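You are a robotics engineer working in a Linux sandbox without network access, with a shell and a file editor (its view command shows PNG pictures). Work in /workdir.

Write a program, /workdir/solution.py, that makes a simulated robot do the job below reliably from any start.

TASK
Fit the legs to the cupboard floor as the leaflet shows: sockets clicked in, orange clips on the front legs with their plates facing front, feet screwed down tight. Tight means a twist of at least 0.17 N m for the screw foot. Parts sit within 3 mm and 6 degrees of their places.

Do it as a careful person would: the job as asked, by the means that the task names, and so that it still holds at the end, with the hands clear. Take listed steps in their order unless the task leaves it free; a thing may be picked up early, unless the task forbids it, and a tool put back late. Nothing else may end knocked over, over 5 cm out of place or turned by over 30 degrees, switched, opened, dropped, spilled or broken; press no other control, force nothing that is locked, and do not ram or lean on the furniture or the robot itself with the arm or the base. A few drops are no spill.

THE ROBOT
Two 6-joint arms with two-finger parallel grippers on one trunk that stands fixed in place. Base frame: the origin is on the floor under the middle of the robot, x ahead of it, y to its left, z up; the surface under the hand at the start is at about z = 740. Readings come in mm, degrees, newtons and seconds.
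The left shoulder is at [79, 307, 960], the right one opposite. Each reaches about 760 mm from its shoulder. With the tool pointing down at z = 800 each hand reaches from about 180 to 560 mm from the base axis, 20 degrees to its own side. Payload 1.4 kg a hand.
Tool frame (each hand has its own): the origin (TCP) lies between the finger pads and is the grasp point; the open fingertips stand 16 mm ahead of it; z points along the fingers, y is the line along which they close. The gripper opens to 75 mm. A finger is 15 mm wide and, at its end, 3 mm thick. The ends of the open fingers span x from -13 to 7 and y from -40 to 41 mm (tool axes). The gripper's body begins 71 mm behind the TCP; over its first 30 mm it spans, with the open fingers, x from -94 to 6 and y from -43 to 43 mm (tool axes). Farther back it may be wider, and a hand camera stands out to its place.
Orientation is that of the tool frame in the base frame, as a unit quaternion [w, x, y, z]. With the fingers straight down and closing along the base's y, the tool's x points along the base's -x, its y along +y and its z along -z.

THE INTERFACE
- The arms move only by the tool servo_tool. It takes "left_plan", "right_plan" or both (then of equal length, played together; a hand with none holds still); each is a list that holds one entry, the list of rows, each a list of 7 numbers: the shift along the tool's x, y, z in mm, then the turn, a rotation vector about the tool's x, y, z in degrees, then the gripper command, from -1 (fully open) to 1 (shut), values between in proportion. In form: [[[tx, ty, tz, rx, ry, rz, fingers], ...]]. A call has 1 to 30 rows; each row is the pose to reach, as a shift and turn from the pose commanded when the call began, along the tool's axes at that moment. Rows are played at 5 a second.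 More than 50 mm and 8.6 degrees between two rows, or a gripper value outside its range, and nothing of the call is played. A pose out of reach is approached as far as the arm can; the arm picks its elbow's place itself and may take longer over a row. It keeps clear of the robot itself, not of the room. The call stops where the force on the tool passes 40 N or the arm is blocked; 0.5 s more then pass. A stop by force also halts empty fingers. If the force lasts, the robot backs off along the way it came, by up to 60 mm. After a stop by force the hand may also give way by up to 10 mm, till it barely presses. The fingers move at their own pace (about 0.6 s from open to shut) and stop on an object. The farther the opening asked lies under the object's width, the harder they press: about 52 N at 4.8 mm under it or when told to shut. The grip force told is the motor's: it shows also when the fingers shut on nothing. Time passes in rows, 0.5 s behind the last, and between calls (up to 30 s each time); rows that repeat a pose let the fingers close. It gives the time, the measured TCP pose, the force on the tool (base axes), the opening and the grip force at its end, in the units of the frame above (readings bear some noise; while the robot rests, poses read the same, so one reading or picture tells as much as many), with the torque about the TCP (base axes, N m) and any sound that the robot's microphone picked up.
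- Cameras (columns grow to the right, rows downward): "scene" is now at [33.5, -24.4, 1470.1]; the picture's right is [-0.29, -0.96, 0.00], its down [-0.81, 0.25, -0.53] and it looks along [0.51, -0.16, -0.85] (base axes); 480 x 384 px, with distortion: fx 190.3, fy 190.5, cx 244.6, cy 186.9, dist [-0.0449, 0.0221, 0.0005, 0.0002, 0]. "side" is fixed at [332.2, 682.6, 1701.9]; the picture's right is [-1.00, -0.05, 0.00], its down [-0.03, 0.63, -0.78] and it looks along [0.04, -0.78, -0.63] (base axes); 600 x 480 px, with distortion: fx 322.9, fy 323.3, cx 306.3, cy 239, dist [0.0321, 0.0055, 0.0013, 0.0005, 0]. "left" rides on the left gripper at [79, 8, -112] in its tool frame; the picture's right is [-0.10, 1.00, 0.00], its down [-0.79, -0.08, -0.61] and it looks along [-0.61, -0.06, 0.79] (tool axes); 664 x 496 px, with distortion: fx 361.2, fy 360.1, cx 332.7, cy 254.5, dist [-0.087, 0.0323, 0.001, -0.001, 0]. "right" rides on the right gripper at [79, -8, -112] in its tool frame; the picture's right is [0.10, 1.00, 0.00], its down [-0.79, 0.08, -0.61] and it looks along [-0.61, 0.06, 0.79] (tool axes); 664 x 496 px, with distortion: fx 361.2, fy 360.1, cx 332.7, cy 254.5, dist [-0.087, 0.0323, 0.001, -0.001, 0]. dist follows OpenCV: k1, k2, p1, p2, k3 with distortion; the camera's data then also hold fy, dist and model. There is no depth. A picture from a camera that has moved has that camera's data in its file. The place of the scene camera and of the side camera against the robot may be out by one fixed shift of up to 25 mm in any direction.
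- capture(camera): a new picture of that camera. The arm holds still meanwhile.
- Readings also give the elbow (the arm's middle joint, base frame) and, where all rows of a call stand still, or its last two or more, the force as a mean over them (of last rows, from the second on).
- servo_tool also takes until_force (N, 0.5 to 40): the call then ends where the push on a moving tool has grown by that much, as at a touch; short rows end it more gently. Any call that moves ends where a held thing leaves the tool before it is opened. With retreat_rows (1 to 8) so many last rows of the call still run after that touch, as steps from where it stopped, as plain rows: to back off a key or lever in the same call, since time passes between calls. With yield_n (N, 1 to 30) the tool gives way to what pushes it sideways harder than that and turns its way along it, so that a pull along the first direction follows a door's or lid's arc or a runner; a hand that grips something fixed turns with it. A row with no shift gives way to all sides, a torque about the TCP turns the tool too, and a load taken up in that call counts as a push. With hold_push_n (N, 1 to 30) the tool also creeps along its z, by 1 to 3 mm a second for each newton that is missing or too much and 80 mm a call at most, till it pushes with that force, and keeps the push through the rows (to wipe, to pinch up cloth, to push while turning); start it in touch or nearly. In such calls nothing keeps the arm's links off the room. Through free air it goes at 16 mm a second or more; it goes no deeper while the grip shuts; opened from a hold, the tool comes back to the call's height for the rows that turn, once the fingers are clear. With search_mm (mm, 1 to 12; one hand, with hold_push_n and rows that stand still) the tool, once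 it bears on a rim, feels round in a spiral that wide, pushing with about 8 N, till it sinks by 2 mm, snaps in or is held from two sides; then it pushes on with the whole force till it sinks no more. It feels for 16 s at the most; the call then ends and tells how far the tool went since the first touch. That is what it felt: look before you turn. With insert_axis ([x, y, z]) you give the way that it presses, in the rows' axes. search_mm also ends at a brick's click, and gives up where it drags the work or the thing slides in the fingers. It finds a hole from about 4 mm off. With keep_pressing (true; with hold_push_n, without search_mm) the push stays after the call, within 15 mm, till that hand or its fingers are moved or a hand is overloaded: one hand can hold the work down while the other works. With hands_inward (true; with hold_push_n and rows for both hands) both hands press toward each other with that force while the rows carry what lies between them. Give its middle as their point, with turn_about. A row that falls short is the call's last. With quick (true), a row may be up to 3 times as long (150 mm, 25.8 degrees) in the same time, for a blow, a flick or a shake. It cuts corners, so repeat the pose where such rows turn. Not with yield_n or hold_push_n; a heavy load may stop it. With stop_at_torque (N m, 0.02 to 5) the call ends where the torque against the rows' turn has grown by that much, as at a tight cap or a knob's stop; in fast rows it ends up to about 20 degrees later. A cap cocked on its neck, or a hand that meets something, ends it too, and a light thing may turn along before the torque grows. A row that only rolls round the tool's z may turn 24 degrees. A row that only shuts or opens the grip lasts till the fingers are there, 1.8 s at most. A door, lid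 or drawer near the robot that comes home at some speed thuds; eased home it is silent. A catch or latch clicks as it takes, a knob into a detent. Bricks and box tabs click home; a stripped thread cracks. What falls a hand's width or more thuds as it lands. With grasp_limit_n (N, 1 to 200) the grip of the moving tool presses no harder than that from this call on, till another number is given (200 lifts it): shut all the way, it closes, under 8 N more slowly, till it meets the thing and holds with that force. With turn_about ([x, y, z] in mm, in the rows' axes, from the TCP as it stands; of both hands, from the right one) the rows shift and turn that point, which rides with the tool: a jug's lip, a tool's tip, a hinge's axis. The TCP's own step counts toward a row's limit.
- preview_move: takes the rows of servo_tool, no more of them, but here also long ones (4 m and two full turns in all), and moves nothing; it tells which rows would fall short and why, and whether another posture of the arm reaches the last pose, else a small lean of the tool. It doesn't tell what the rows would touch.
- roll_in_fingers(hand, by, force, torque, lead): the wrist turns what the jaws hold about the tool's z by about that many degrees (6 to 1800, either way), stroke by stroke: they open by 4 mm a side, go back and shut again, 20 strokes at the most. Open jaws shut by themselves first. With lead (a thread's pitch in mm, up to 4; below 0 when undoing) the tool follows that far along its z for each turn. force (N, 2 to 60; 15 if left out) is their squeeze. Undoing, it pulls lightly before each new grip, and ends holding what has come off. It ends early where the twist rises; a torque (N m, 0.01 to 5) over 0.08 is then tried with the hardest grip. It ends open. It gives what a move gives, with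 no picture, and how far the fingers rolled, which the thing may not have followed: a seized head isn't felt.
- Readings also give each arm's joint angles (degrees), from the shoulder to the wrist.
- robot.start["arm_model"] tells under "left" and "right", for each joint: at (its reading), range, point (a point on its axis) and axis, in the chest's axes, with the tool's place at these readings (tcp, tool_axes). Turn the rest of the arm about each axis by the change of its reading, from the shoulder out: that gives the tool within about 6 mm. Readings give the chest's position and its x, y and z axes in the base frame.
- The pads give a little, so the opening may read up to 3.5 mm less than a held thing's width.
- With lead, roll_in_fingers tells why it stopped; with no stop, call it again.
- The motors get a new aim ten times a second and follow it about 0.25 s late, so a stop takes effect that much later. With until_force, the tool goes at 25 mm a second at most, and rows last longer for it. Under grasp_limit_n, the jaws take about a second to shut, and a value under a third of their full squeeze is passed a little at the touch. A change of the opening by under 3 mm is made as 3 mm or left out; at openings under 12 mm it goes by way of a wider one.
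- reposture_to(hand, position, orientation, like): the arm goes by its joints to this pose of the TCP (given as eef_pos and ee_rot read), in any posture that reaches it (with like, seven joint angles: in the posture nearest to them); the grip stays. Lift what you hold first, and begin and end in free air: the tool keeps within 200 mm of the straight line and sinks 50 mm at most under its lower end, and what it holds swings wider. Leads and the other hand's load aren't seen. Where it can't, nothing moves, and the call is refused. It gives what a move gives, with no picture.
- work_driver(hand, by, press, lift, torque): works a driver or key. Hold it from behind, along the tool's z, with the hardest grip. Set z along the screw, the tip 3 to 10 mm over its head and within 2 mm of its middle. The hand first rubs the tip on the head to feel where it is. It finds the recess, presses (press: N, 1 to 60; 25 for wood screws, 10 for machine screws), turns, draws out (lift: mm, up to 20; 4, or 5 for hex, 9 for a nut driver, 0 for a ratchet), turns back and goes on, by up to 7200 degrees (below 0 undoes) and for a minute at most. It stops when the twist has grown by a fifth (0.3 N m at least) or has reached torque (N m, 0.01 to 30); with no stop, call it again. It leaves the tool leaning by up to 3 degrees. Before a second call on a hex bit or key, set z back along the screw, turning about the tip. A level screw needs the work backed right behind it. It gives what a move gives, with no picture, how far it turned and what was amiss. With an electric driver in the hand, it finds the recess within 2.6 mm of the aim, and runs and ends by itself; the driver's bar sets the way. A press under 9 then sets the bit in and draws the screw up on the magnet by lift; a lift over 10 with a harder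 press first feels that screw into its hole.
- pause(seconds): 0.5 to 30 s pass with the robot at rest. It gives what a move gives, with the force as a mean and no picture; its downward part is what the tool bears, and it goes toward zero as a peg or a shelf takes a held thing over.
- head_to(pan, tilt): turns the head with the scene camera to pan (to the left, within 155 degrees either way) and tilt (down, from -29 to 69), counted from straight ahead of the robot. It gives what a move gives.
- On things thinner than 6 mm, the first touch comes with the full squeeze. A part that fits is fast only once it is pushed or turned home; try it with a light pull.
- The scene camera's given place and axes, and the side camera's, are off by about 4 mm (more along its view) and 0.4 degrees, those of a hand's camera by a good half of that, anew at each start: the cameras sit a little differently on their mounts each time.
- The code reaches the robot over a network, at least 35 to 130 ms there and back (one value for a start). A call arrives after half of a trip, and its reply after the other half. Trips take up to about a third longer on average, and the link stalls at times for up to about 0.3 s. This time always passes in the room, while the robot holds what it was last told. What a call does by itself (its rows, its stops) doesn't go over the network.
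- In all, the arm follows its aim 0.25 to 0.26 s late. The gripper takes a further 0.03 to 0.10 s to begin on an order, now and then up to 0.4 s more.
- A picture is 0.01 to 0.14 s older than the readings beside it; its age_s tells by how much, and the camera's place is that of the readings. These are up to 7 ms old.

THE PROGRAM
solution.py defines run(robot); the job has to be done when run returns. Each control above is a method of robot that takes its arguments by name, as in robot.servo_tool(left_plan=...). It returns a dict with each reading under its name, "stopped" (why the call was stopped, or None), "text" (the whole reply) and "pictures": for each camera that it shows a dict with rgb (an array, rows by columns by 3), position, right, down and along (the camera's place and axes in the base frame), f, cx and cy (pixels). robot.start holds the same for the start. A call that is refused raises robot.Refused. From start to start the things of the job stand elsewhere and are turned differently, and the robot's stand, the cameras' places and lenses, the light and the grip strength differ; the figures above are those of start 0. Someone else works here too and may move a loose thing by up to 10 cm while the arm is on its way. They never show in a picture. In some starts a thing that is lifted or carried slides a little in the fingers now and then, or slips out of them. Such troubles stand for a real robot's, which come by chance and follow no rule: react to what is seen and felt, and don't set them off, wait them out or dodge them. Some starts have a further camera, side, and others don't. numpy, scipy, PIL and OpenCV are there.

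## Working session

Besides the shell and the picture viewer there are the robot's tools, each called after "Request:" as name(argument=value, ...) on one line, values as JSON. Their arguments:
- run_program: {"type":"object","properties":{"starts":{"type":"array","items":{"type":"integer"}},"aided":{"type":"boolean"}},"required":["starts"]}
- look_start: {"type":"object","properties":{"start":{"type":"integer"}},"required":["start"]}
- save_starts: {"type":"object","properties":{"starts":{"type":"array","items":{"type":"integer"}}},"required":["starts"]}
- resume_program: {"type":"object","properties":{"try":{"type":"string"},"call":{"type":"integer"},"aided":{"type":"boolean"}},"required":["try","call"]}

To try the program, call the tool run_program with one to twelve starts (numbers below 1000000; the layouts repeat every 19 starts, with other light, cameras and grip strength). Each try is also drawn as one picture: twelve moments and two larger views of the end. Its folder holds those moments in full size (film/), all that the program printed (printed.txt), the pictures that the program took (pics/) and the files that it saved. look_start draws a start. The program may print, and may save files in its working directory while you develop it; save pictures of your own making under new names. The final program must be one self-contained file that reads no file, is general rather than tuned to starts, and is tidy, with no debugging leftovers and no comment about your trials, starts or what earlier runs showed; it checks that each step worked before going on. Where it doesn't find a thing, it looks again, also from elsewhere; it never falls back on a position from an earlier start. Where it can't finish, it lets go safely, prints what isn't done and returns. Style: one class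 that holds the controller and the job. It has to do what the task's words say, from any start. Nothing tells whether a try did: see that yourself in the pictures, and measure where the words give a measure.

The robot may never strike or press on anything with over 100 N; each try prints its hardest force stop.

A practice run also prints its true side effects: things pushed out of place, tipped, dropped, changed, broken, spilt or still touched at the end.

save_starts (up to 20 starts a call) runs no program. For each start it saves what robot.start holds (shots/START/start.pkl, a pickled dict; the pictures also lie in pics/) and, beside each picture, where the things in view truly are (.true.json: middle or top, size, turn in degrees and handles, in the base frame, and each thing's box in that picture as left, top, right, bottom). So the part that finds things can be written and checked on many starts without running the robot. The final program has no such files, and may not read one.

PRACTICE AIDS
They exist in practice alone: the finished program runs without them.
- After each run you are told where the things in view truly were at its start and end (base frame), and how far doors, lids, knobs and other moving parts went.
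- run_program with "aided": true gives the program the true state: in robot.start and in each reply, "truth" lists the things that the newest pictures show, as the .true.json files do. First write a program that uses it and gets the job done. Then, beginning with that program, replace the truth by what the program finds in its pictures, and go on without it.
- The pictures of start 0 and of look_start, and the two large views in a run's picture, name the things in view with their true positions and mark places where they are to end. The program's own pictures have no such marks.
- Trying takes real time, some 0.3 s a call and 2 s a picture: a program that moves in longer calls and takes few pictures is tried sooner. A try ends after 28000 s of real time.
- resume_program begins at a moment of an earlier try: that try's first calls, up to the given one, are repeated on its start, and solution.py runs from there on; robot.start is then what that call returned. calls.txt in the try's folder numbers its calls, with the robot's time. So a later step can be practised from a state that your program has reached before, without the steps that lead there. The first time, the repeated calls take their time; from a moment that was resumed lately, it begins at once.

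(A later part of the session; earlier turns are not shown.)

```bash
cd /workdir; sed -n 1,360p src/d_robot.py
```

```text
# ---------------------------------------------------------------- the controller

# What is learnt about each arm: joint offsets, base shift and lean, camera mount, joint flex, joint play.
OFFSET, BASE, MOUNT, FLEX, PLAY = slice(0, 6), slice(6, 11), slice(11, 17), slice(17, 21), slice(21, 27)
ARM_STATE = {"left": slice(0, 27), "right": slice(27, 54)}
FLOOR_STATE = slice(54, 57)
ARM_MEAN = np.r_[np.zeros(17), 0.04, 0.03, 0.65, 1.0, np.zeros(6)]
PLAY_SPREAD = 0.12
ARM_SPREAD = np.r_[1, 1, 1, 2.5, 2.5, 2.5, 7, 7, 5, 0.3, 0.4, 3, 2.5, 3, 0.3, 0.3, 0.3,
                   0.02, 0.05, 0.2, 0.3, [PLAY_SPREAD] * 6]
HEADINGS = np.arange(-180, 180, 7.5)
PITCHES = np.arange(-35, 56, 5.0)
LEANS = np.array([[tool_pose((0, 0, 0), h, p) @ shift(*-PAD) for p in PITCHES] for h in HEADINGS])
FLOOR_VIEWS = [((330, -110, 1000), 25, 5), ((320, -60, 960), 75, 5), ((340, -130, 950), -15, 15),
               ((430, -80, 940), 20, 30)]
SHELF_VIEW = ((185, -130, 930), 0, 0)
BENCH_VIEWS = [((480, -180, 980), -30, 20), ((360, -380, 940), 60, 30), ((440, -380, 980), 90, -10),
               ((240, -300, 980), 30, 0), ((240, -260, 980), -30, 0), ((270, -250, 990), 0, -20)]
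SEARCH_SPOTS = [(270, -100), (550, -100), (550, -330), (270, -350)]
GRASP_SPREAD = np.array([2.5, 0.7, 2.5, 0.7, 3, 0.7, 5])  # shifts and turns in the fingers, then the part's own turn
PECKS = box(np.arange(-4, 4.1, 0.4), np.arange(-4, 4.1, 0.4), [0])[:, :2]
CLIP_LEAD = 3.0  # tightening a foot drags the clip round by the leg's play
BENCH_GRID = np.arange(165, 760, 4.0), np.arange(-500, 520, 4.0)


def catch_chance(misses, slack, blur):
    """How likely a part is to go in when it comes down this far off."""
    return 1 / (1 + np.exp((np.linalg.norm(misses, axis=-1) - slack) / blur))


class Setback(Exception):
    """A step went wrong in a way that calls for a new look and a new plan."""


class LegFitter:
    """Fits sockets, legs, clips and feet to the cupboard floor, guided by the hand cameras."""

    def __init__(self, robot):
        self.robot = robot
        self.now = dict(robot.start)
        self.mount = {}
        for hand in SIDE:
            picture = robot.start["pictures"][hand]
            axes = Rotation.from_matrix(np.c_[picture["right"], picture["down"], picture["along"]])
            self.mount[hand] = inverse(self.reading(hand)) @ pose(axes.as_matrix(), picture["position"])
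        self.state = np.r_[ARM_MEAN, ARM_MEAN, 0, 0, 0]
        self.spread = np.diag(np.r_[ARM_SPREAD, ARM_SPREAD, 15, 15, 4] ** 2)
        self.looked_at = {hand: self.joints(hand) for hand in SIDE}
        self.fingers = {hand: -1.0 for hand in SIDE}
        self.held = {hand: None for hand in SIDE}
        self.parts, self.tried, self.lost_at = [], [], {}
        self.clicks = self.setbacks = 0
        self.floor_known = False
        self.leaflets, self.jig = [], None

    # ------------------------------------------------------------ where the hands truly are

    def reading(self, hand):
        w, x, y, z = self.now[hand + "_ee_rot"]
        return pose(Rotation.from_quat([x, y, z, w]).as_matrix(), self.now[hand + "_eef_pos"])

    def joints(self, hand):
        joints = arm_joints(hand, self.reading(hand))
        return np.delete(self.now[hand + "_joint angles"], 2) if np.isnan(joints).any() else joints

    def opening(self, hand):
        return self.now[hand + "_gripper_width"]

    def arm_errors(self, hand, joints, state):
        """What the joints truly stand at beyond their readings, and the true place of the arm's base."""
        own = state[ARM_STATE[hand]]
        flex = np.r_[0, own[FLEX], 0] * gravity_torques(hand, arm_frames(hand, joints))
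        play = own[PLAY] * np.exp(-np.abs(joints - self.looked_at[hand]) / 3)
        foot = shift(60, -300 * SIDE[hand], 960)
        return own[OFFSET] + flex + play, foot @ from_step(np.r_[own[BASE], 0]) @ inverse(foot)

    def tool(self, hand, joints=None, state=None):
        joints = self.joints(hand) if joints is None else joints
        errors, base = self.arm_errors(hand, joints, self.state if state is None else state)
        return base @ arm_frames(hand, joints + errors)[-1]

    def joints_for(self, hand, tool):
        """The joint readings at which the tool truly has this pose."""
        joints = arm_joints(hand, tool)
        for _ in range(2):
            errors, base = self.arm_errors(hand, np.nan_to_num(joints, nan=45), self.state)
            joints = arm_joints(hand, inverse(base) @ tool) - errors
        return joints

    def rough_joints(self, hand, tools):
        """The joints' true angles at many true tool poses, and roughly what they read there."""
        errors, base = self.arm_errors(hand, np.array([0.0, 40, 70, 50, 90, 0]), self.state)
        angles = arm_joints(hand, inverse(base) @ tools)
        return angles, angles - errors

    def room(self, hand, tools):
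        """Roughly how many degrees the joints have left at true tool poses."""
        angles, readings = self.rough_joints(hand, tools)
        room = np.minimum(readings - JOINT_LOW, JOINT_HIGH - readings).min(-1)
        return np.nan_to_num(np.minimum(room, angles[..., 2] - JOINT_LOW[2]), nan=-90)

    def robot_gap(self, hand, tools, opening):
        """How near the hand comes to the robot itself: truly, or by the readings, which the controller goes by."""
        read, points = arm_frames(hand, self.rough_joints(hand, tools)[1])[-1], gripper_points(opening)
        return np.fmin(to_robot(apply_each(tools, points)), to_robot(apply_each(read, points))).min(-1)

    def camera_mount(self, hand, state):
        return from_step(state[ARM_STATE[hand]][MOUNT]) @ self.mount[hand]

    def camera(self, view, state):
        return self.tool(view.hand, view.joints, state) @ self.camera_mount(view.hand, state)

    def floor(self, state=None):
        x, y, yaw = (self.state if state is None else state)[FLOOR_STATE]
        return upright(x, y, FLOOR_TOP, yaw)

    def seat(self, name, corner):
        return self.floor() @ shift(*CORNERS[corner], KINDS[name].seat)

    def pose_of(self, part):
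        return part.pose if part.corner is None else self.seat(part.name, part.corner) @ part.pose

    def middle_of(self, part):
        return apply(self.pose_of(part), [0, 0, part.kind.height / 2])

    def ground_height(self, places):
        local = (np.asarray(places)[..., :2] - self.floor()[:2, 3]) @ self.floor()[:2, :2]
        return np.where(np.all(np.abs(local) < FLOOR_HALF, -1), FLOOR_TOP, TABLE)

    def loose(self, name=None):
        return [p for p in self.parts if p.corner is None and name in (None, p.name) and not self.in_hand(p)]

    def in_hand(self, part):
        return any(part is held for held in self.held.values())

    def forget(self, part, near):
        """Strikes a part off as lost and notes where to look for it first."""
        self.parts = [p for p in self.parts if p is not part]
        self.lost_at[part.name] = np.array(near)

    def fitted(self, name, corner):
        return next((p for p in self.parts if p.name == name and p.corner == corner), None)

    def stack(self, corner):
        return [p for p in self.parts if p.corner == corner]

    def open_corners(self, name):
        return [c for c in range(KINDS[name].count) if not any(p.name == name and p.done for p in self.stack(c))]

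    def missing(self, name):
        return KINDS[name].count - sum(part.name == name for part in self.parts)

    # ------------------------------------------------------------ looking

    def photograph(self, hand):
        view = make_view(self.robot.capture(camera=hand)["pictures"][hand])
        view.hand, view.joints, view.opening = hand, self.joints(hand), self.opening(hand)
        view.ground_height = self.ground_height
        self.forget_play(view)
        self.aim(view)
        return view

    def forget_play(self, view):
        """The play in a joint is new once the joint has moved."""
        kept = np.ones(len(self.state))
        kept[ARM_STATE[view.hand]][PLAY] = np.exp(-np.abs(view.joints - self.looked_at[view.hand]) / 3)
        self.state *= kept
        self.spread = self.spread * np.outer(kept, kept) + np.diag((1 - kept ** 2) * PLAY_SPREAD ** 2)
        self.looked_at[view.hand] = view.joints

    def aim(self, view):
        """Sets a view's camera pose and its mask of the robot itself from what is known now."""
        view.camera = self.camera(view, self.state)
        view.from_world, view.from_tool = inverse(view.camera), inverse(self.camera_mount(view.hand, self.state))
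        view.robot = paint(view, shelf_mask(view), gripper_solids(view.opening), view.from_tool, 3)

    def to_camera(self, view, part):
        return view.from_tool @ part.grasp if part is self.held[view.hand] else view.from_world @ self.pose_of(part)

    def mask(self, view, ignore=(), subject=None):
        """The robot and the known parts, but for those to ignore and those that a subject stands out against."""
        mask = view.robot.copy()
        for part in self.parts:
            if any(part is other for other in ignore) or (self.in_hand(part) and part is not self.held[view.hand]):
                continue
            to_camera = self.to_camera(view, part)
            if subject is not None and subject.kind.shape.tone != part.kind.shape.tone:
                if apply(to_camera, [0, 0, part.kind.height])[2] > self.to_camera(view, subject)[2, 3]:
                    continue
            paint(view, mask, part.kind.solids, to_camera, 4)
        return mask

    def measure(self, view, shape, predict, mask, reaches, start=None):
        """Fits a shape whose camera-frame pose is predict(state); gives the fit and the state that it points to."""
        state = self.state
        for _ in range(3):
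            expected = predict(state)
            slopes = np.stack([to_step(inverse(expected) @ predict(state + d)) for d in 1e-3 * np.eye(len(state))], 1)
            slopes /= 1e-3
            mean = slopes @ (self.state - state)
            covariance = slopes @ self.spread @ slopes.T + np.diag([0.01] * 3 + [0.0004] * 3)
            first = None if start is None else to_step(inverse(expected) @ start) - mean
            fit = fit_shape(view, shape, lambda x: expected @ from_step(mean + x), covariance, mask, first, reaches)
            gain = self.spread @ slopes.T @ np.linalg.inv(covariance)
            state, start, reaches = self.state + gain @ fit.x, fit.to_camera, reaches[-2:]
            if fit.support < 0.6 or np.linalg.norm((mean + fit.x)[3:]) < 1:
                break
        fit.surprise = np.sqrt(fit.x @ np.linalg.solve(covariance, fit.x))
        fit.state, fit.spread = state, self.spread - gain @ (covariance - fit.covariance) @ gain.T
        return fit

    def learn(self, view, fit):
        self.state, self.spread = fit.state, (fit.spread + fit.spread.T) / 2
        from_tool, part = view.from_tool, self.held[view.hand]
        self.aim(view)
        if part is not None:
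            part.grasp = inverse(view.from_tool) @ from_tool @ part.grasp

    def see_fingers(self, view):
        """Learns how the camera sits on the gripper from the open fingers."""
        mask, shape = view.robot * 0, make_shape("dark", finger_solids(view.opening))
        mask[290:] = 1
        fit = self.measure(view, shape, lambda state: inverse(self.camera_mount(view.hand, state)), mask,
                           (9, 6, 4, 3, 2.5), slide_shape(view, shape, view.from_tool, mask, 22)[1])
        if fit.support > 0.7:
            self.learn(view, fit)
        return fit.support > 0.7

    def see_shelf(self, view):
        """Ties what is seen to the robot itself by its shelf's edge, in a view from over the shelf."""
        edge = shift(*SHELF_EDGE) @ shift(y=view.camera[1, 3])
        mask, shape = view.robot * 0, make_shape("dark", [], [], [rectangle(150, 150, 0) - [150, 0, 0]])
        mask[190:] = mask[:, :190] = mask[:, -190:] = 1
        start = slide_shape(view, shape, view.from_world @ edge, mask, 44)[1]
        fit = self.measure(view, shape, lambda state: inverse(self.camera(view, state)) @ edge, mask, (9, 5, 3, 2.5), start)
        if fit.support > 0.7 and fit.surprise < 4.5:
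            self.learn(view, fit)

    def floor_shape(self, holes):
        """The floor, with or without its free holes, and the black parts fitted so far, which are also returned."""
        shape, shown = make_shape("dark", [], [], [rectangle(*FLOOR_HALF, 0)]), []
        for corner, (x, y) in enumerate(CORNERS):
            socket, leg = self.fitted("socket", corner), self.fitted("leg", corner)
            if socket is None and holes:
                shape.ground += [circle(3.9, 0, 12)[::-1] + peg + [x, y, 0] for peg in PEGS]
            for part in (p for p in (socket, leg) if p is not None and p.done):
                placed = shift(x, y, part.kind.seat) @ part.pose
                shape.solids += [apply(placed, solid) for solid in part.kind.shape.solids]
                shape.marks += [apply(placed, mark) for mark in part.kind.shape.marks if leg is None]
                shown.append(part)
        return shape, shown

    def fit_floor(self, view, start=None):
        """Fits the floor where it is expected or, first by its rim alone, from a rough camera-frame pose."""
        def predict(state):
            return inverse(self.camera(view, state)) @ self.floor(state)

        shape, shown = self.floor_shape(holes=True)
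        mask = self.mask(view, shown)
        if start is not None:
            rim = self.floor_shape(holes=False)[0]
            start = self.measure(view, rim, predict, mask, (30, 22, 16, 11, 7, 5, 3), start).to_camera
        return self.measure(view, shape, predict, mask, (7, 5, 3, 2.5), start)

    def loosen_floor(self, mm, degrees):
        self.spread[FLOOR_STATE, FLOOR_STATE] += np.diag([mm, mm, degrees]) ** 2

    def see_floor(self, view):
        """Corrects the arm and the floor from a view. True if the floor was seen about where it is held to be."""
        fit = self.fit_floor(view)
        if fit.count >= 60 and (fit.support < 0.7 or fit.surprise > 4.5):
            before, play = self.spread.copy(), np.arange(len(self.state))[ARM_STATE[view.hand]][PLAY]
            self.loosen_floor(3, 1.2)
            self.spread[play, play] += 0.6 ** 2
            shape, shown = self.floor_shape(holes=False)
            expected = view.from_world @ self.floor()
            starts = expected, slide_shape(view, shape, expected, self.mask(view, shown), 44)[1]
            wide = max((self.fit_floor(view, start) for start in starts), key=lambda f: f.support)
            fit = wide if wide.support > max(fit.support - 0.03, 0.7) else fit
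            self.spread = before
        if fit.support < 0.6 or fit.count < 60:
            return False
        self.learn(view, fit)
        return True

    def search_floor(self, view, moved):
        """Looks for the floor all over a view. Unless the floor may have moved, a mismatch is the arm's."""
        before = self.state.copy(), self.spread.copy()
        if self.floor_known:
            x, y, yaw = self.state[FLOOR_STATE]
            span = np.arange(-130, 131, 10.0)
            grid = x + span, y + span, yaw + np.arange(-40, 41, 5.0)
        else:
            grid = np.arange(260, 600, 12.0), np.arange(-260, 260, 12.0), np.arange(-180, 0, 6.0)
        fits = []
        places = sheet_candidates([view], rectangle(*FLOOR_HALF, 0), shift(z=FLOOR_TOP), *grid, 5)
        for (x, y, yaw), half_turn in itertools.product(places, [0] if self.floor_known else [0, 180]):
            if moved:
                self.state[FLOOR_STATE] = x, y, yaw + half_turn
                self.loosen_floor(15, 4)
            fit = self.fit_floor(view, view.from_world @ upright(x, y, FLOOR_TOP, yaw + half_turn))
            fit.merit = fit.support * min(fit.count / 250, 1) + self.front_evidence(view, fit.to_camera)
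            fits.append(fit)
            self.state, self.spread = before[0].copy(), before[1].copy()
        best = max(fits, key=lambda f: f.merit, default=None)
        if best is None or best.support < 0.8 or best.count < (120 if self.floor_known else 250) or best.surprise > 6:
            return False
        self.learn(view, best)
        self.floor_known = True
        return True

    @staticmethod
    def front_evidence(view, to_camera):
        """How much darker the floor is where the word FRONT should be than at the opposite edge."""
        ink = []
        for side in (-1, 1):
            spots = box(np.arange(-40, 41, 2), side * np.arange(68, 112, 2), [0])
            pixels = project(view, apply(to_camera, spots))
            grey = sample(view.grey, pixels[usable(view, view.robot, pixels)])
            if len(grey) < 0.6 * len(spots):
                ink.append(0.07)
            else:
                ink.append(min(np.mean(grey < 0.7 * np.percentile(grey, 80)), 0.14))
        return ink[0] - ink[1]

    def locate(self, view, kind, guess, mask, reach):
        """Fits a part that rests near the guessed pose, turned any way."""
        middle, eye = apply(guess, [0, 0, kind.height / 2]), view.camera[:3, 3]

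        def placed(step):
            return shift(*middle) @ from_step(step) @ shift(*-middle) @ guess

        slid = [(*slide_shape(view, kind.rough, view.from_world @ placed([0, 0, 0, 0, 0, yaw]), mask, reach), yaw)
                for yaw in np.arange(0, kind.period or 1, 15.0)]
        give = 3 if kind.tilt % 180 else 0.3
        spread, fits = np.diag([8, 8, 1 + give / 2, give, give, 15 if kind.period else 0.01]) ** 2, []
        for _, to_camera, yaw in sorted(slid, key=lambda s: -s[0])[:3]:
            sight = apply(view.camera @ to_camera, [0, 0, kind.height / 2]) - eye
            spot = eye + sight * (middle[2] - eye[2]) / sight[2]
            base = shift(*-spot) @ placed(np.r_[spot - middle, 0, 0, yaw])
            fits.append(fit_shape(view, kind.rough, lambda s: view.from_world @ shift(*spot) @ from_step(s) @ base,
                                  spread, mask))
        fit = max(fits, key=lambda f: f.support)
        fit.pose = view.camera @ fit.to_camera
        fit.moved = (apply(fit.pose, [0, 0, kind.height / 2]) - middle) * [1, 1, 0]
        if not kind.tilt % 180:
            fit.pose = placed(np.r_[fit.moved, 0, 0, wrap(yaw_of(fit.pose) - yaw_of(guess))])
        return fit

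    def guesses(self, views, kind, xs, ys):
        """Poses on the table or the floor at which such a part may rest, away from the known parts."""
        known = np.array([self.middle_of(p)[:2] for p in self.parts if not self.in_hand(p)]).reshape(-1, 2)
        return [(kind, shift(*spot) @ resting(kind, kind.tilt))
                for spot in part_candidates(views, kind, xs, ys, self.missing(kind.name) + 6)
                if np.all(np.linalg.norm(known - spot[:2], axis=1) > 25)]

    def find_parts(self, views, name, guesses):
        """Adds the missing parts of a name from those guesses that the nearest views bear out best."""
        found = []
        for kind, guess in guesses:
```

```bash
cd /workdir; sed -n 360,700p src/d_robot.py
```

```text
        for kind, guess in guesses:
            corners = apply(guess, np.concatenate(kind.rough.solids))
            sights = [view for view in views
                      if usable(view, view.robot, project(view, apply(view.from_world, corners))).mean() > 0.85]
            sights.sort(key=lambda view: np.linalg.norm(view.camera[:3, 3] - guess[:3, 3]))
            fits = [self.locate(view, kind, guess, view.robot, 14 if kind.tilt else 8) for view in sights[:3]]
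            agreeing = [f for f in fits if f.count >= 20 and np.linalg.norm(f.moved) < (25 if kind.tilt else 15)]
            if agreeing:
                best = max(agreeing, key=lambda f: f.support)
                supports = [best.support] + [f.support for f in agreeing] + [0.4] * (len(fits) - len(agreeing))
                part = Record(name=name, kind=kind, pose=best.pose, corner=None, done=False)
                found.append((np.mean(supports) - 0.05 * (kind is not KINDS[name]), part))
        added = []
        for support, part in sorted(found, key=lambda f: -f[0]):
            apart = all(np.linalg.norm((self.middle_of(p) - self.middle_of(part))[:2]) > 30 for p in added)
            if support > 0.62 and apart and len(added) < self.missing(name):
                added.append(part)
        self.parts += added
        return added

    def find_leaflet(self, views):
        x, y, _ = self.state[FLOOR_STATE]
        ring = rectangle(148, LEAFLET_HALF, 0) + [148, 0, 0]
        frame = pose(turn(1, LEAFLET_LEAN - 90), (0, 0, TABLE))
        found = sheet_candidates(views, ring, frame, x + np.arange(130, 400, 10.0), y + np.arange(-200, 201, 14.0),
                                 np.arange(-20, 21, 4.0), 4)
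        places = np.array([p.pose[:3, 3] for p in self.parts]).reshape(-1, 3)
        for x, y, yaw in found:
            behind, across, _ = apply(inverse(upright(x, y, TABLE, yaw)), places).T
            if not np.any((behind > 0) & (np.abs(across) < LEAFLET_HALF)):
                self.leaflets.append(upright(x, y, TABLE, yaw))
                return

    def find_jig(self, views):
        """Notes the neighbouring jig, known by its green rim and tab, and its leaflet as things to keep off."""
        spots = []
        for view in views:
            sight = rays(view, view.green[usable(view, view.robot, view.green)]) @ view.camera[:3, :3].T
            sight = sight[sight[:, 2] < -0.3]
            spots.append((view.camera[:3, 3] + sight * (TABLE + 8 - view.camera[2, 3]) / sight[:, 2:])[:, :2])
        spots = np.concatenate(spots)
        spots = spots[np.all((spots > [200, 150]) & (spots < [700, 600]), 1)]
        if len(spots) > 100:
            tip = np.percentile(spots[:, 1], 2)
            jig = shift(np.median(spots[spots[:, 1] < tip + 8, 0]), tip, TABLE)
            places = apply(inverse(jig), np.array([p.pose[:3, 3] for p in self.parts]).reshape(-1, 3))
            if np.all(to_box(places, *JIG_BOXES[0]) > 0):
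                self.jig = jig
                self.leaflets.append(jig @ shift(*JIG_LEAFLET))

    # ------------------------------------------------------------ keeping clear

    def clearance(self, points, ignore=(), ground=True):
        """Distance from sets of world points (..., n, 3) to the nearest known obstacle."""
        gaps = [to_robot(points)]
        if ground:
            gaps.append(points[..., 2] - TABLE)
            gaps.append(to_box(apply(inverse(self.floor()), points), -np.r_[FLOOR_HALF, 30], np.r_[FLOOR_HALF, 0]))
        for leaflet in self.leaflets:
            local = apply(inverse(leaflet @ pose(turn(1, LEAFLET_LEAN))), points)
            gaps.append(to_box(local, (0, -LEAFLET_HALF, 0), (150, LEAFLET_HALF, 300)) - 6)
        if self.jig is not None:
            gaps += [to_box(points - self.jig[:3, 3], low, high) for low, high in JIG_BOXES]
        for part in self.parts:
            if not self.in_hand(part) and not any(part is other for other in ignore):
                x, y, z = self.middle_of(part)
                gaps += [to_post(points, x, y, radius, z - part.kind.height / 2 + top) for radius, top in part.kind.tiers]
        return np.min([g.min(-1) for g in gaps], 0)

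    def widest(self, hand):
        return max(self.opening(hand), 37.5 * (1 - self.fingers[hand]))

    def load_points(self, hand):
        """Points over the hand and what it holds, in the tool's frame."""
        points, part = gripper_points(self.widest(hand)), self.held[hand]
        if part is not None:
            rings = [circle(radius, z, 10) for radius, top in KINDS[part.name].tiers for z in (0, top / 2, top)]
            points = np.r_[points, apply(part.grasp, np.concatenate(rings))]
        return points

    def load_gap(self, hand, tools):
        """How near the hand or what it holds comes to the robot itself at true tool poses."""
        placed = apply_each(tools, self.load_points(hand))
        return np.minimum(to_robot(placed).min(-1), self.robot_gap(hand, tools, self.widest(hand)))

    def raised(self, hand, tool, height):
        """Joints for the tool lifted to a height, shifted or leant as far as the arm needs for that."""
        outward = tool[:2, 3] - [60, -300 * SIDE[hand]]
        outward /= np.linalg.norm(outward)
        options, changes = [], itertools.product(range(-80, 200, 20), range(0, 41, 5))
        for back, lean in sorted(changes, key=lambda change: abs(change[0]) + 4 * change[1]):
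            leant = from_step([0, 0, 0, outward[1] * lean, -outward[0] * lean, 0])[:3, :3] @ tool[:3, :3]
            options.append(pose(leant, np.r_[tool[:2, 3] - back * outward, max(height, tool[2, 3])]))
        for option in np.array(options)[self.room(hand, np.array(options)) > 3]:
            if self.load_gap(hand, option) > 10:
                return self.joints_for(hand, option)
        return None

    def ascent(self, hand, tool, height):
        """Joints on the way from a pose up to a height: first out from under the robot's shelf, then up."""
        if tool[2, 3] >= height:
            return []
        upward = np.array([shift(z=z) @ tool for z in np.linspace(0, height - tool[2, 3], 8)])
        out = next((x for x in range(0, 120, 8) if self.load_gap(hand, shift(x) @ upward).min() > 8), 0)
        tool = shift(out) @ tool
        return [self.joints_for(hand, tool)][:out] + [self.raised(hand, tool, height)]

    def route(self, hand, goal):
        """Joint readings along a clear way to the goal, or None."""
        start, first, last = self.tool(hand), self.joints(hand), self.joints_for(hand, goal)
        if np.isnan(last).any():
            return None
        points, best = self.load_points(hand), (6, None)

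        def gaps_at(tools):
            return np.minimum(self.clearance(apply_each(tools, points)), self.load_gap(hand, tools))

        tips = apply_each(np.array([start, goal]), points)
        ends, moves = gaps_at(np.array([start, goal])), tips[1] - tips[0]
        cruise = TABLE + 110 + max(start[2, 3] - tips[0, :, 2].min(), goal[2, 3] - tips[1, :, 2].min())
        heights = list(np.arange(cruise, cruise + 130, 25)) + [cruise - 25, cruise - 50, 0]
        if np.linalg.norm(moves, axis=1).max() < 80 or np.linalg.norm(moves[:, :2], axis=1).max() < 30:
            heights.insert(0, 0)
        for height in heights:
            stops = [first] + self.ascent(hand, start, height) + self.ascent(hand, goal, height)[::-1] + [last]
            if any(stop is None or np.isnan(stop).any() for stop in stops):
                continue
            way = self.way_through(hand, stops)
            tools = np.array([self.tool(hand, joints) for joints in way])
            placed, gaps = apply_each(tools, points), gaps_at(tools)
            moved = [np.linalg.norm(placed - placed[i], axis=-1).min(-1) for i in (0, -1)]
            gap = gaps[gaps < np.minimum(ends[0] + 0.15 * moved[0], ends[1] + 0.15 * moved[1]) - 3].min(initial=30)
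            if gap >= 25:
                return way
            best = max(best, (gap, way), key=lambda option: option[0])
        return best[1]

    @staticmethod
    def way_through(hand, stops):
        way = stops[:1]
        for a, b in zip(stops, stops[1:]):
            length = np.linalg.norm((arm_frames(hand, a)[-1] - arm_frames(hand, b)[-1])[:3, 3])
            way += list(np.linspace(a, b, int(max(length / 12, np.abs(b - a).max() / 3)) + 2)[1:])
        return way

    # ------------------------------------------------------------ moving

    def servo(self, hand, steps, **options):
        rows = [[float(v) for v in step] + [self.fingers[hand]] for step in steps]
        try:
            reply = self.robot.servo_tool(**{hand + "_plan": [rows]}, **options)
        except self.robot.Refused as refusal:
            raise Setback(f"a move was refused ({refusal})") from refusal
        self.now.update(reply)
        self.clicks += any(word in str(reply.get("heard")) for word in ("snap", "click"))
        part = self.held[hand]
        if part is not None and self.opening(hand) < part.kind.width - 6:
            self.held[hand] = None
            self.forget(part, self.tool(hand)[:2, 3])
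            raise Setback(f"a {part.name} slipped out of the fingers")
        return reply

    def follow(self, hand, way, stride=32.0, **options):
        """Plays a fine list of joint readings in rows of at most stride mm. False if it was stopped."""
        poses, rows = [self.reading(hand)] + [arm_frames(hand, joints)[-1] for joints in way], []
        last = poses[0]
        for here, following in zip(poses[1:], poses[2:] + [None]):
            step = None if following is None else to_step(inverse(last) @ following)
            if step is None or np.linalg.norm(step[:3]) > stride or np.linalg.norm(step[3:]) > 8:
                pieces = int(np.max(np.linalg.norm(to_step(inverse(last) @ here).reshape(2, 3), axis=1) / [45, 8])) + 1
                rows += [between(last, here, (i + 1) / pieces) for i in range(pieces)]
                last = here
        origin = poses[0]
        while rows:
            count = 1
            while count < min(len(rows), 30) and np.linalg.norm(to_step(inverse(origin) @ rows[count])[3:]) < 60:
                count += 1
            if self.servo(hand, [to_step(inverse(origin) @ row) for row in rows[:count]], **options)["stopped"]:
                return False
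            origin, rows = rows[count - 1], rows[count:]
        return True

    def travel(self, hand, goal):
        """Goes to a true tool pose clear of everything known, the other arm out of the way."""
        for _ in range(2):
            way = self.route(hand, goal)
            if way is None:
                return False
            self.follow(hand, way)
            miss = to_step(inverse(goal) @ self.tool(hand))
            if np.linalg.norm(miss[:3]) < 8 and np.linalg.norm(miss[3:]) < 4:
                return True
        return False

    def line(self, hand, goal, stride=12.0, **options):
        """Goes straight to a nearby true tool pose."""
        start = self.tool(hand)
        size = np.linalg.norm(to_step(inverse(start) @ goal).reshape(2, 3), axis=1)
        count = int(max(size[0] / stride, size[1] / 6)) + 1
        way = [self.joints_for(hand, between(start, goal, (i + 1) / count)) for i in range(count)]
        way = [joints for joints in way if not np.isnan(joints).any()]
        return self.follow(hand, way, stride, **options) and len(way) == count

    def settle(self, hand, goal, point=PAD, mm=0.7, degrees=0.7, tries=6):
        """Goes to a nearby pose and corrects for the joints' friction, judged at a tool point."""
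        for _ in range(tries):
            self.line(hand, goal)
            here = self.tool(hand)
            miss = (apply(goal, point) - apply(here, point)) * [1, 1, 0.5]
            if np.linalg.norm(miss) < mm and np.linalg.norm(to_step(inverse(goal) @ here)[3:]) < degrees:
                return True
        return np.linalg.norm(miss) < 4 * mm

    def set_fingers(self, hand, opening, **options):
        self.fingers[hand] = float(np.clip(1 - opening / 37.5, -1, 1))
        return self.servo(hand, [np.zeros(6)], **options)

    def park(self, hand):
        goal = tool_pose((270, -400 * SIDE[hand], 970), -25 * SIDE[hand], 0)
        return np.linalg.norm((goal - self.tool(hand))[:3, 3]) < 20 or self.travel(hand, goal)

    def take_turn(self, hand):
        """Sends the other arm out of this one's way."""
        return self.park("left" if hand == "right" else "right")

    # ------------------------------------------------------------ the survey

    def look_from(self, hand, position, heading, pitch):
        """A view from a pose given as for the right hand; the left takes its mirror image."""
        x, y, z = position
        goal = tool_pose((x, y * SIDE[hand], z), heading * SIDE[hand], pitch)
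        joints = self.raised(hand, goal, z)
        if joints is not None:
            self.travel(hand, self.tool(hand, joints))
        return self.photograph(hand)

    def look_at(self, hand, point, distance, heading=None):
        """A view of a point from about that far, along about that heading if one is given; None if out of reach."""
        aim = apply(self.camera_mount(hand, self.state), np.array([0, -0.25, 0.97]) * distance)
        tools = shift(*point) @ LEANS @ shift(*PAD) @ shift(*-aim)
        costs = self.awkwardness(hand, tools, 75, 0, [], wanted=40) + (PITCHES / 15) ** 2
        costs += self.blindness(hand, tools, (max(point[0] - distance / 4, SHELF_EDGE[0]), point[1], TABLE))
        if heading is not None:
            costs += (wrap(HEADINGS - heading)[:, None] / 25) ** 2
        best = np.unravel_index(costs.argmin(), costs.shape)
        if np.isinf(costs[best]) or not self.take_turn(hand) or not self.travel(hand, tools[best]):
            return None
        return self.photograph(hand)

    def survey(self):
        """Learns the arms' errors on the floor's holes and finds the parts."""
        views = []
        for hand in SIDE:
            self.park(hand)
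        for hand in SIDE:
            self.take_turn(hand)
            fingers_seen = learnt = False
            for outlook in FLOOR_VIEWS + [SHELF_VIEW] + BENCH_VIEWS:
                view = self.look_from(hand, *outlook)
                fingers_seen = fingers_seen or self.see_fingers(view)
                if learnt:
                    self.see_floor(view)
                else:
                    learnt = self.floor_known and self.search_floor(view, False) or self.search_floor(view, True)
                if outlook is SHELF_VIEW:
                    self.see_shelf(view)
                views.append(view)
        if not self.floor_known:
            return False
        for view in views:
            self.aim(view)
        for name in ("leg", "socket", "clip", "foot"):
            self.find_parts(views, name, self.guesses(views, KINDS[name], *BENCH_GRID))
        self.find_leaflet(views)
        self.find_jig(views)
        for name in KINDS:
            if self.missing(name):
                self.search(name)
        return True

    def find_strays(self, views, name, xs, ys):
        """Looks for missing parts however they may have come to rest, also on their corners."""
        kind = KINDS[name]
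        guesses = [(kind, self.seat(name, corner) @ shift(z=z)) for corner in self.open_corners(name)
                   for z in (THREAD_START * (name == "foot"), kind.travel) if self.fitted(name, corner) is None]
        for variant in [kind] + [k for k in DROPPED if k.name == name]:
            guesses += self.guesses(views, variant, xs, ys)
        return self.find_parts(views, name, guesses)

    def search(self, name):
        """Looks for the missing parts of a name: round the place where one was lost, then all over the bench."""
        near, views = self.lost_at.pop(name, None), []

        def look(hand, x, y, distance, heading):
            view = self.look_at(hand, (x, y, TABLE), distance, heading)
            if view is not None:
                self.see_floor(view)
                views.append(view)

        def find(hand, xs, ys):
            fallen = [part for part in self.find_strays(views, name, xs, ys) if part.kind is not KINDS[name]]
            for part in fallen:
                look(hand, *self.middle_of(part)[:2], 230, None)
            if fallen:
                self.parts = [p for p in self.parts if not any(p is part for part in fallen)]
                self.find_strays(views, name, xs, ys)

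        if near is not None:
            hand, span = "left" if near[1] > 0 else "right", np.arange(-170, 171, 4.0)
            self.set_fingers(hand, 75)
            for heading in (-45, 45, 0):
                look(hand, *near, 380, heading)
            find(hand, near[0] + span, near[1] + span)
        for hand in SIDE:
            if self.missing(name):
                self.set_fingers(hand, 75)
                for (x, y), heading in itertools.product(SEARCH_SPOTS, (-30, 60)):
                    look(hand, x, y * SIDE[hand], 340, heading * SIDE[hand])
                find(hand, *BENCH_GRID)

    def find_floor(self, view):
        """True if a view shows the floor where it is expected; else the floor is looked for anew from farther off."""
        if self.see_floor(view):
            return True
        middle = self.floor()[:3, 3]
        for heading in (0, 45, -45):
            view = self.look_at(view.hand, middle, 420, heading) or view
            if self.see_floor(view) or self.search_floor(view, True):
                return False
        raise Setback("the cupboard floor can't be made out")
```

```bash
cd /workdir; sed -n 1,250p src/e_job.py
```

```text
    # ------------------------------------------------------------ choosing grasps

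    def awkwardness(self, hand, tools, opening, rise, ignore, wanted=12):
        """How hard it is for a hand to come down by rise to each of these tool poses; inf if it can't."""
        room = np.minimum(self.room(hand, tools), self.room(hand, lifted(tools, rise)))
        costs, near = np.full(room.shape, np.inf), room > 2
        if near.any():
            points, tools = gripper_points(opening), tools[near]
            placed = apply_each(tools, points)
            own = np.minimum(self.robot_gap(hand, tools, opening), self.robot_gap(hand, lifted(tools, rise), opening))
            gap = np.min([self.clearance(placed, ignore, ground=False), 0.6 * own - 1,
                          self.clearance(placed[:, points[:, 2] < -10], ignore)], 0)
            sway = np.nan_to_num(arm_joints(hand, tools)[:, 4] - 90)
            cost = 30 / room[near] + np.maximum(wanted - gap, 0) ** 2 / wanted + (sway / 40) ** 2
            costs[near] = np.where(gap > -3, cost, np.inf)
        return costs

    def blindness(self, hand, tools, point):
        """How badly the robot's shelf hides a point from the camera at each of these tool poses."""
        eyes = (tools @ self.mount[hand])[..., :3, 3]
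        return np.clip(6 - shelf_gap(eyes, np.subtract(point, eyes)) / 2, 0, 20)

    def lean_costs(self, hand, point, opening, rise, ignore):
        """Awkwardness of each heading and pitch for a hand whose pads meet at a point."""
        tools = shift(*point) @ LEANS
        costs = self.awkwardness(hand, tools, opening, rise, ignore) + ((PITCHES - 18) / 22) ** 2
        return costs + np.minimum(self.blindness(hand, lifted(tools, rise), point), 5)

    def table_costs(self, part, place):
        kind = part.kind
        return {hand: self.lean_costs(hand, apply(place, [0, 0, kind.grip]), kind.opening, kind.rise, [part])
                for hand in SIDE}

    def corner_costs(self, name, corner):
        kind, ignore = KINDS[name], self.stack(corner) + [p for p in self.loose(name) if self.on_floor(p)]
        point = apply(self.seat(name, corner), [0, 0, kind.grip])
        return {hand: self.lean_costs(hand, point, kind.width + 14, kind.travel + kind.hover, ignore) for hand in SIDE}

    def on_floor(self, part):
        return self.ground_height(part.pose[:3, 3]) > TABLE

    def repeat_costs(self, hand, part, headings):
        """What speaks against headings from which the hand has tried for this part before."""
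        earlier = [heading for by, heading, spot in self.tried
                   if by == hand and np.linalg.norm(spot - part.pose[:3, 3]) < 25]
        return 6 * np.exp(-(wrap(np.subtract.outer(headings, earlier)) / 25) ** 2).sum(-1)

    def grip_costs(self, hand, part, place):
        costs = self.repeat_costs(hand, part, HEADINGS)
        if part.name == "clip":  # the fingers have to keep off its plate and its gap
            skew = np.abs(wrap(HEADINGS - yaw_of(place) - 90, 180))
            costs += np.where(skew < 33, (skew / 12) ** 2, np.inf)
        return costs[:, None]

    def pair_up(self, part, start, pick_costs, end, put_costs):
        """The cheapest grasp that serves at both ends, given each hand's costs there."""
        period, ways = part.kind.period or 7.5, []
        steps = {int(round((yaw_of(end) - yaw_of(start) + spin) / 7.5)) for spin in np.arange(0, 360, period)}
        for hand in SIDE:
            costs = pick_costs[hand] + self.grip_costs(hand, part, start)
            costs += np.min([np.roll(put_costs[hand], -step, 0) for step in steps], 0)
            heading, pitch = np.unravel_index(costs.argmin(), costs.shape)
            ways.append(Record(part=part, hand=hand, heading=HEADINGS[heading], pitch=PITCHES[pitch],
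                               cost=costs[heading, pitch], corner=None, place=end))
        return min(ways, key=lambda way: way.cost)

    def free_places(self, part):
        """Places where a part can be stood for a while, the handiest for both arms first."""
        spots = [apply(self.floor(), [x, 5, 0]) for x in (0, -50, 50) if part.name != "foot"]
        spots += sorted(box(range(240, 480, 40), range(-280, 281, 40), [TABLE]), key=lambda s: np.hypot(s[0] - 300, s[1]))
        places = []
        for spot in spots:
            clear = self.clearance(spot + [[0, 0, 5]], [part], ground=False) > 50
            level = np.all(self.ground_height(spot + circle(45, 0, 12)) == round(spot[2]))
            if clear and level and all(np.linalg.norm(spot - p[:3, 3]) > 45 for p in places):
                places.append(upright(*spot))
        return places[:10]

    def plan(self, name):
        """The next move: a loose part straight to a free corner, or first to a place where it is easier to take."""
        parts, corners = self.loose(name), self.open_corners(name)
        picks = [self.table_costs(part, part.pose) for part in parts]
        puts = {corner: self.corner_costs(name, corner) for corner in corners}
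        ways = {(index, corner): self.pair_up(part, part.pose, picks[index], self.seat(name, corner), puts[corner])
                for index, part in enumerate(parts) for corner in corners}
        pairings = [list(enumerate(order)) for order in itertools.permutations(corners, len(parts))]
        pairing = min(pairings, key=lambda pairs: sum(min(ways[pair].cost, 40) for pair in pairs))

        def urgency(pair):
            pick, put = (min(c.min() for c in costs.values()) for costs in (picks[pair[0]], puts[pair[1]]))
            return min(pick, 199) + min(ways[pair].cost, 99) - 3 * min(put, 20) - 150 * self.on_floor(parts[pair[0]])

        index, corner = min(pairing, key=urgency)
        part, best = parts[index], ways[index, corner]
        best.corner = corner
        for place in self.free_places(part) if best.cost > 20 else []:
            there = self.table_costs(part, place)
            for yaw in np.arange(0, part.kind.period or 1, 15):
                rest = place @ upright(0, 0, 0, yaw)
                way = self.pair_up(part, part.pose, picks[index], rest, there)
                way.cost += 8 + self.pair_up(part, rest, there, self.seat(name, corner), puts[corner]).cost
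                best = min(best, way, key=lambda option: option.cost)
        if np.isinf(best.cost):
            self.forget(part, part.pose[:2, 3])
            raise Setback(f"no hand can take a {name} to its corner")
        return best

    def plan_righting(self, part):
        """The grasp across a fallen part, and the place, that let a hand turn it toward upright most easily."""
        kind, pitches, ways = part.kind, np.arange(-35, 51, 5.0), []
        point, rest = apply(part.pose, [0, 0, kind.grip]), resting(kind, kind.righted)
        spins = np.array([upright(0, 0, 0, spin) for spin in HEADINGS[::2]])[:, None] @ rest
        places = self.free_places(part)[:5]
        for hand, spin, side in itertools.product(SIDE, np.arange(0, 360, kind.period or 45), (-90, 90)):
            lying = part.pose @ upright(0, 0, 0, spin)
            heading = yaw_of(lying) + side
            tools = np.array([tool_pose(point, heading, pitch) @ shift(*-PAD) for pitch in pitches])
            picks = self.awkwardness(hand, tools, kind.opening, kind.rise, [part], 8)
            picks += self.repeat_costs(hand, part, heading) + self.blindness(hand, lifted(tools, kind.rise), point)
            for place in places if np.isfinite(picks).any() else []:
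                puts = self.awkwardness(hand, place @ spins @ inverse(lying) @ tools, kind.width + 14, 30, [part], 8)
                costs = picks + puts.min(0)
                ways.append(Record(cost=costs.min(), hand=hand, heading=heading, pitch=pitches[costs.argmin()],
                                   lying=lying, place=place, rest=rest))
        best = min(ways, key=lambda way: way.cost, default=None)
        if best is None or np.isinf(best.cost):
            self.forget(part, point[:2])
            raise Setback(f"no hand can stand a fallen {part.name} up")
        return best

    def handiest(self, hand, poses, rise, ignore):
        """Which of these poses of the held part is the handiest."""
        part = self.held[hand]
        costs = self.awkwardness(hand, np.array(poses) @ inverse(part.grasp), part.kind.width + 14, rise, ignore)
        return None if np.isinf(costs.min()) else costs.argmin()

    # ------------------------------------------------------------ taking hold

    def see_part(self, view, part):
        """Corrects a loose part's place from a view. Gives how far it was off, or None if it isn't seen."""
        if shelf_gap(view.camera[:3, 3], self.middle_of(part) - view.camera[:3, 3]) < 0:
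            return None
        fit = self.locate(view, part.kind, part.pose, self.mask(view, [part], part), 36)
        if fit.support < 0.6 or fit.count < 25:
            return None
        part.pose = fit.pose
        return np.linalg.norm(fit.moved)

    def see_held(self, view):
        """Corrects how the held part sits in the fingers from a view."""
        part = self.held[view.hand]
        pivot = shift(*apply(inverse(part.grasp), PAD))
        axes, mask = pose(part.grasp[:3, :3].T), self.mask(view, [part], part)

        def place(x):
            return part.grasp @ pivot @ axes @ from_step(x[:6]) @ inverse(axes) @ upright(0, 0, 0, x[6]) @ inverse(pivot)

        def fit_within(spread, reaches):
            return fit_shape(view, part.kind.shape, lambda x: view.from_tool @ place(x), spread, mask, reaches=reaches)

        fit = fit_within(part.spread, (5, 3, 2.5, 2.5))
        for scale, reaches in ((1, (10, 7, 5, 3, 2.5)), (2, (22, 16, 11, 7, 5, 3, 2.5))):
            if fit.support < 0.88:
                wider = fit_within(np.diag(scale * GRASP_SPREAD) ** 2, reaches)
                fit = wider if wider.support > fit.support + 0.08 else fit
        if fit.support > 0.55:
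            part.grasp, part.spread = place(fit.x), fit.covariance + np.diag(0.15 * GRASP_SPREAD) ** 2

    def pick(self, hand, part, heading, pitch):
        kind = part.kind
        self.tried.append((hand, heading, part.pose[:3, 3]))
        self.take_turn(hand)
        self.fingers[hand] = 1 - kind.opening / 37.5

        def grip_pose(rise=0.0):
            return lifted(tool_pose(apply(part.pose, [0, 0, kind.grip]), heading, pitch) @ shift(*-PAD), rise)

        def hover():
            if np.isinf(self.awkwardness(hand, grip_pose()[None], kind.opening, kind.rise, [part])[0]):
                raise Setback(f"a {part.name} has to be taken another way")
            if not self.travel(hand, grip_pose(kind.rise)):
                raise Setback(f"the way to a {part.name} is blocked")

        for _ in range(3):
            hover()
            moved = self.see_part(self.photograph(hand), part)
            if moved is None:
                view = self.look_at(hand, self.middle_of(part), 240)
                if view is None or self.see_part(view, part) is None:
                    self.forget(part, part.pose[:2, 3])
                    raise Setback(f"a {part.name} is not where it was")
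                hover()
            if moved is None or moved < 7:
                break
        self.line(hand, grip_pose(kind.rise))
        if not self.settle(hand, grip_pose(), mm=1.2, degrees=1.5, tries=4):
            raise Setback(f"the fingers did not get round a {part.name}")
        self.set_fingers(hand, 0, grasp_limit_n=200)
        if not kind.width - 5 < self.opening(hand) < kind.width + 3:
            self.set_fingers(hand, kind.opening)
            self.forget(part, part.pose[:2, 3])
            raise Setback(f"the fingers missed a {part.name}")
        part.grasp, part.spread = inverse(self.tool(hand)) @ part.pose, np.diag(GRASP_SPREAD) ** 2
        part.grasp[1, 3] -= apply(part.grasp, [0, 0, kind.grip])[1]
        self.held[hand] = part
        self.see_held(self.photograph(hand))
        self.line(hand, lifted(self.tool(hand), max(28, kind.travel + 8) if self.on_floor(part) else 28))

    def let_go(self, hand):
        part, self.held[hand] = self.held[hand], None
        self.set_fingers(hand, part.kind.width + 14)

    def rise(self, hand, mm):
        self.line(hand, shift(z=mm) @ self.tool(hand))

    def set_down(self, hand, poses):
        """Puts the held part down in the handiest of these poses. False if the hand can't get to any."""
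        part, choice = self.held[hand], self.handiest(hand, poses, 30, [])
        if choice is None or not self.travel(hand, shift(z=25) @ poses[choice] @ inverse(part.grasp)):
            return False
        view = self.photograph(hand)
        self.see_floor(view)
        self.see_held(view)
        goal = poses[choice] @ inverse(part.grasp)
        self.settle(hand, shift(z=8) @ goal, mm=1.5, tries=3)
        self.line(hand, shift(z=-12) @ goal, 2, until_force=8)
        part.pose = shift(*(self.tool(hand) @ part.grasp - poses[choice])[:2, 3]) @ poses[choice]
        self.let_go(hand)
        self.rise(hand, KINDS[part.name].rise + 10)
        if part.kind.tilt:
            self.forget(part, part.pose[:2, 3])
        else:
            part.kind = KINDS[part.name]
        return True

    def stand_up(self, part):
        way = self.plan_righting(part)
        part.pose = way.lying
        self.pick(way.hand, part, way.heading, way.pitch)
        if not self.set_down(way.hand, [way.place @ upright(0, 0, 0, spin) @ way.rest for spin in HEADINGS]):
            raise Setback(f"a fallen {part.name} can't be brought to a free place")

    # ------------------------------------------------------------ fitting

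    def look(self, hand):
        """Measures the held part and the floor in one view. False if the hand had to go and look for the floor."""
        view = self.photograph(hand)
        self.see_held(view)
        return self.find_floor(view)
```

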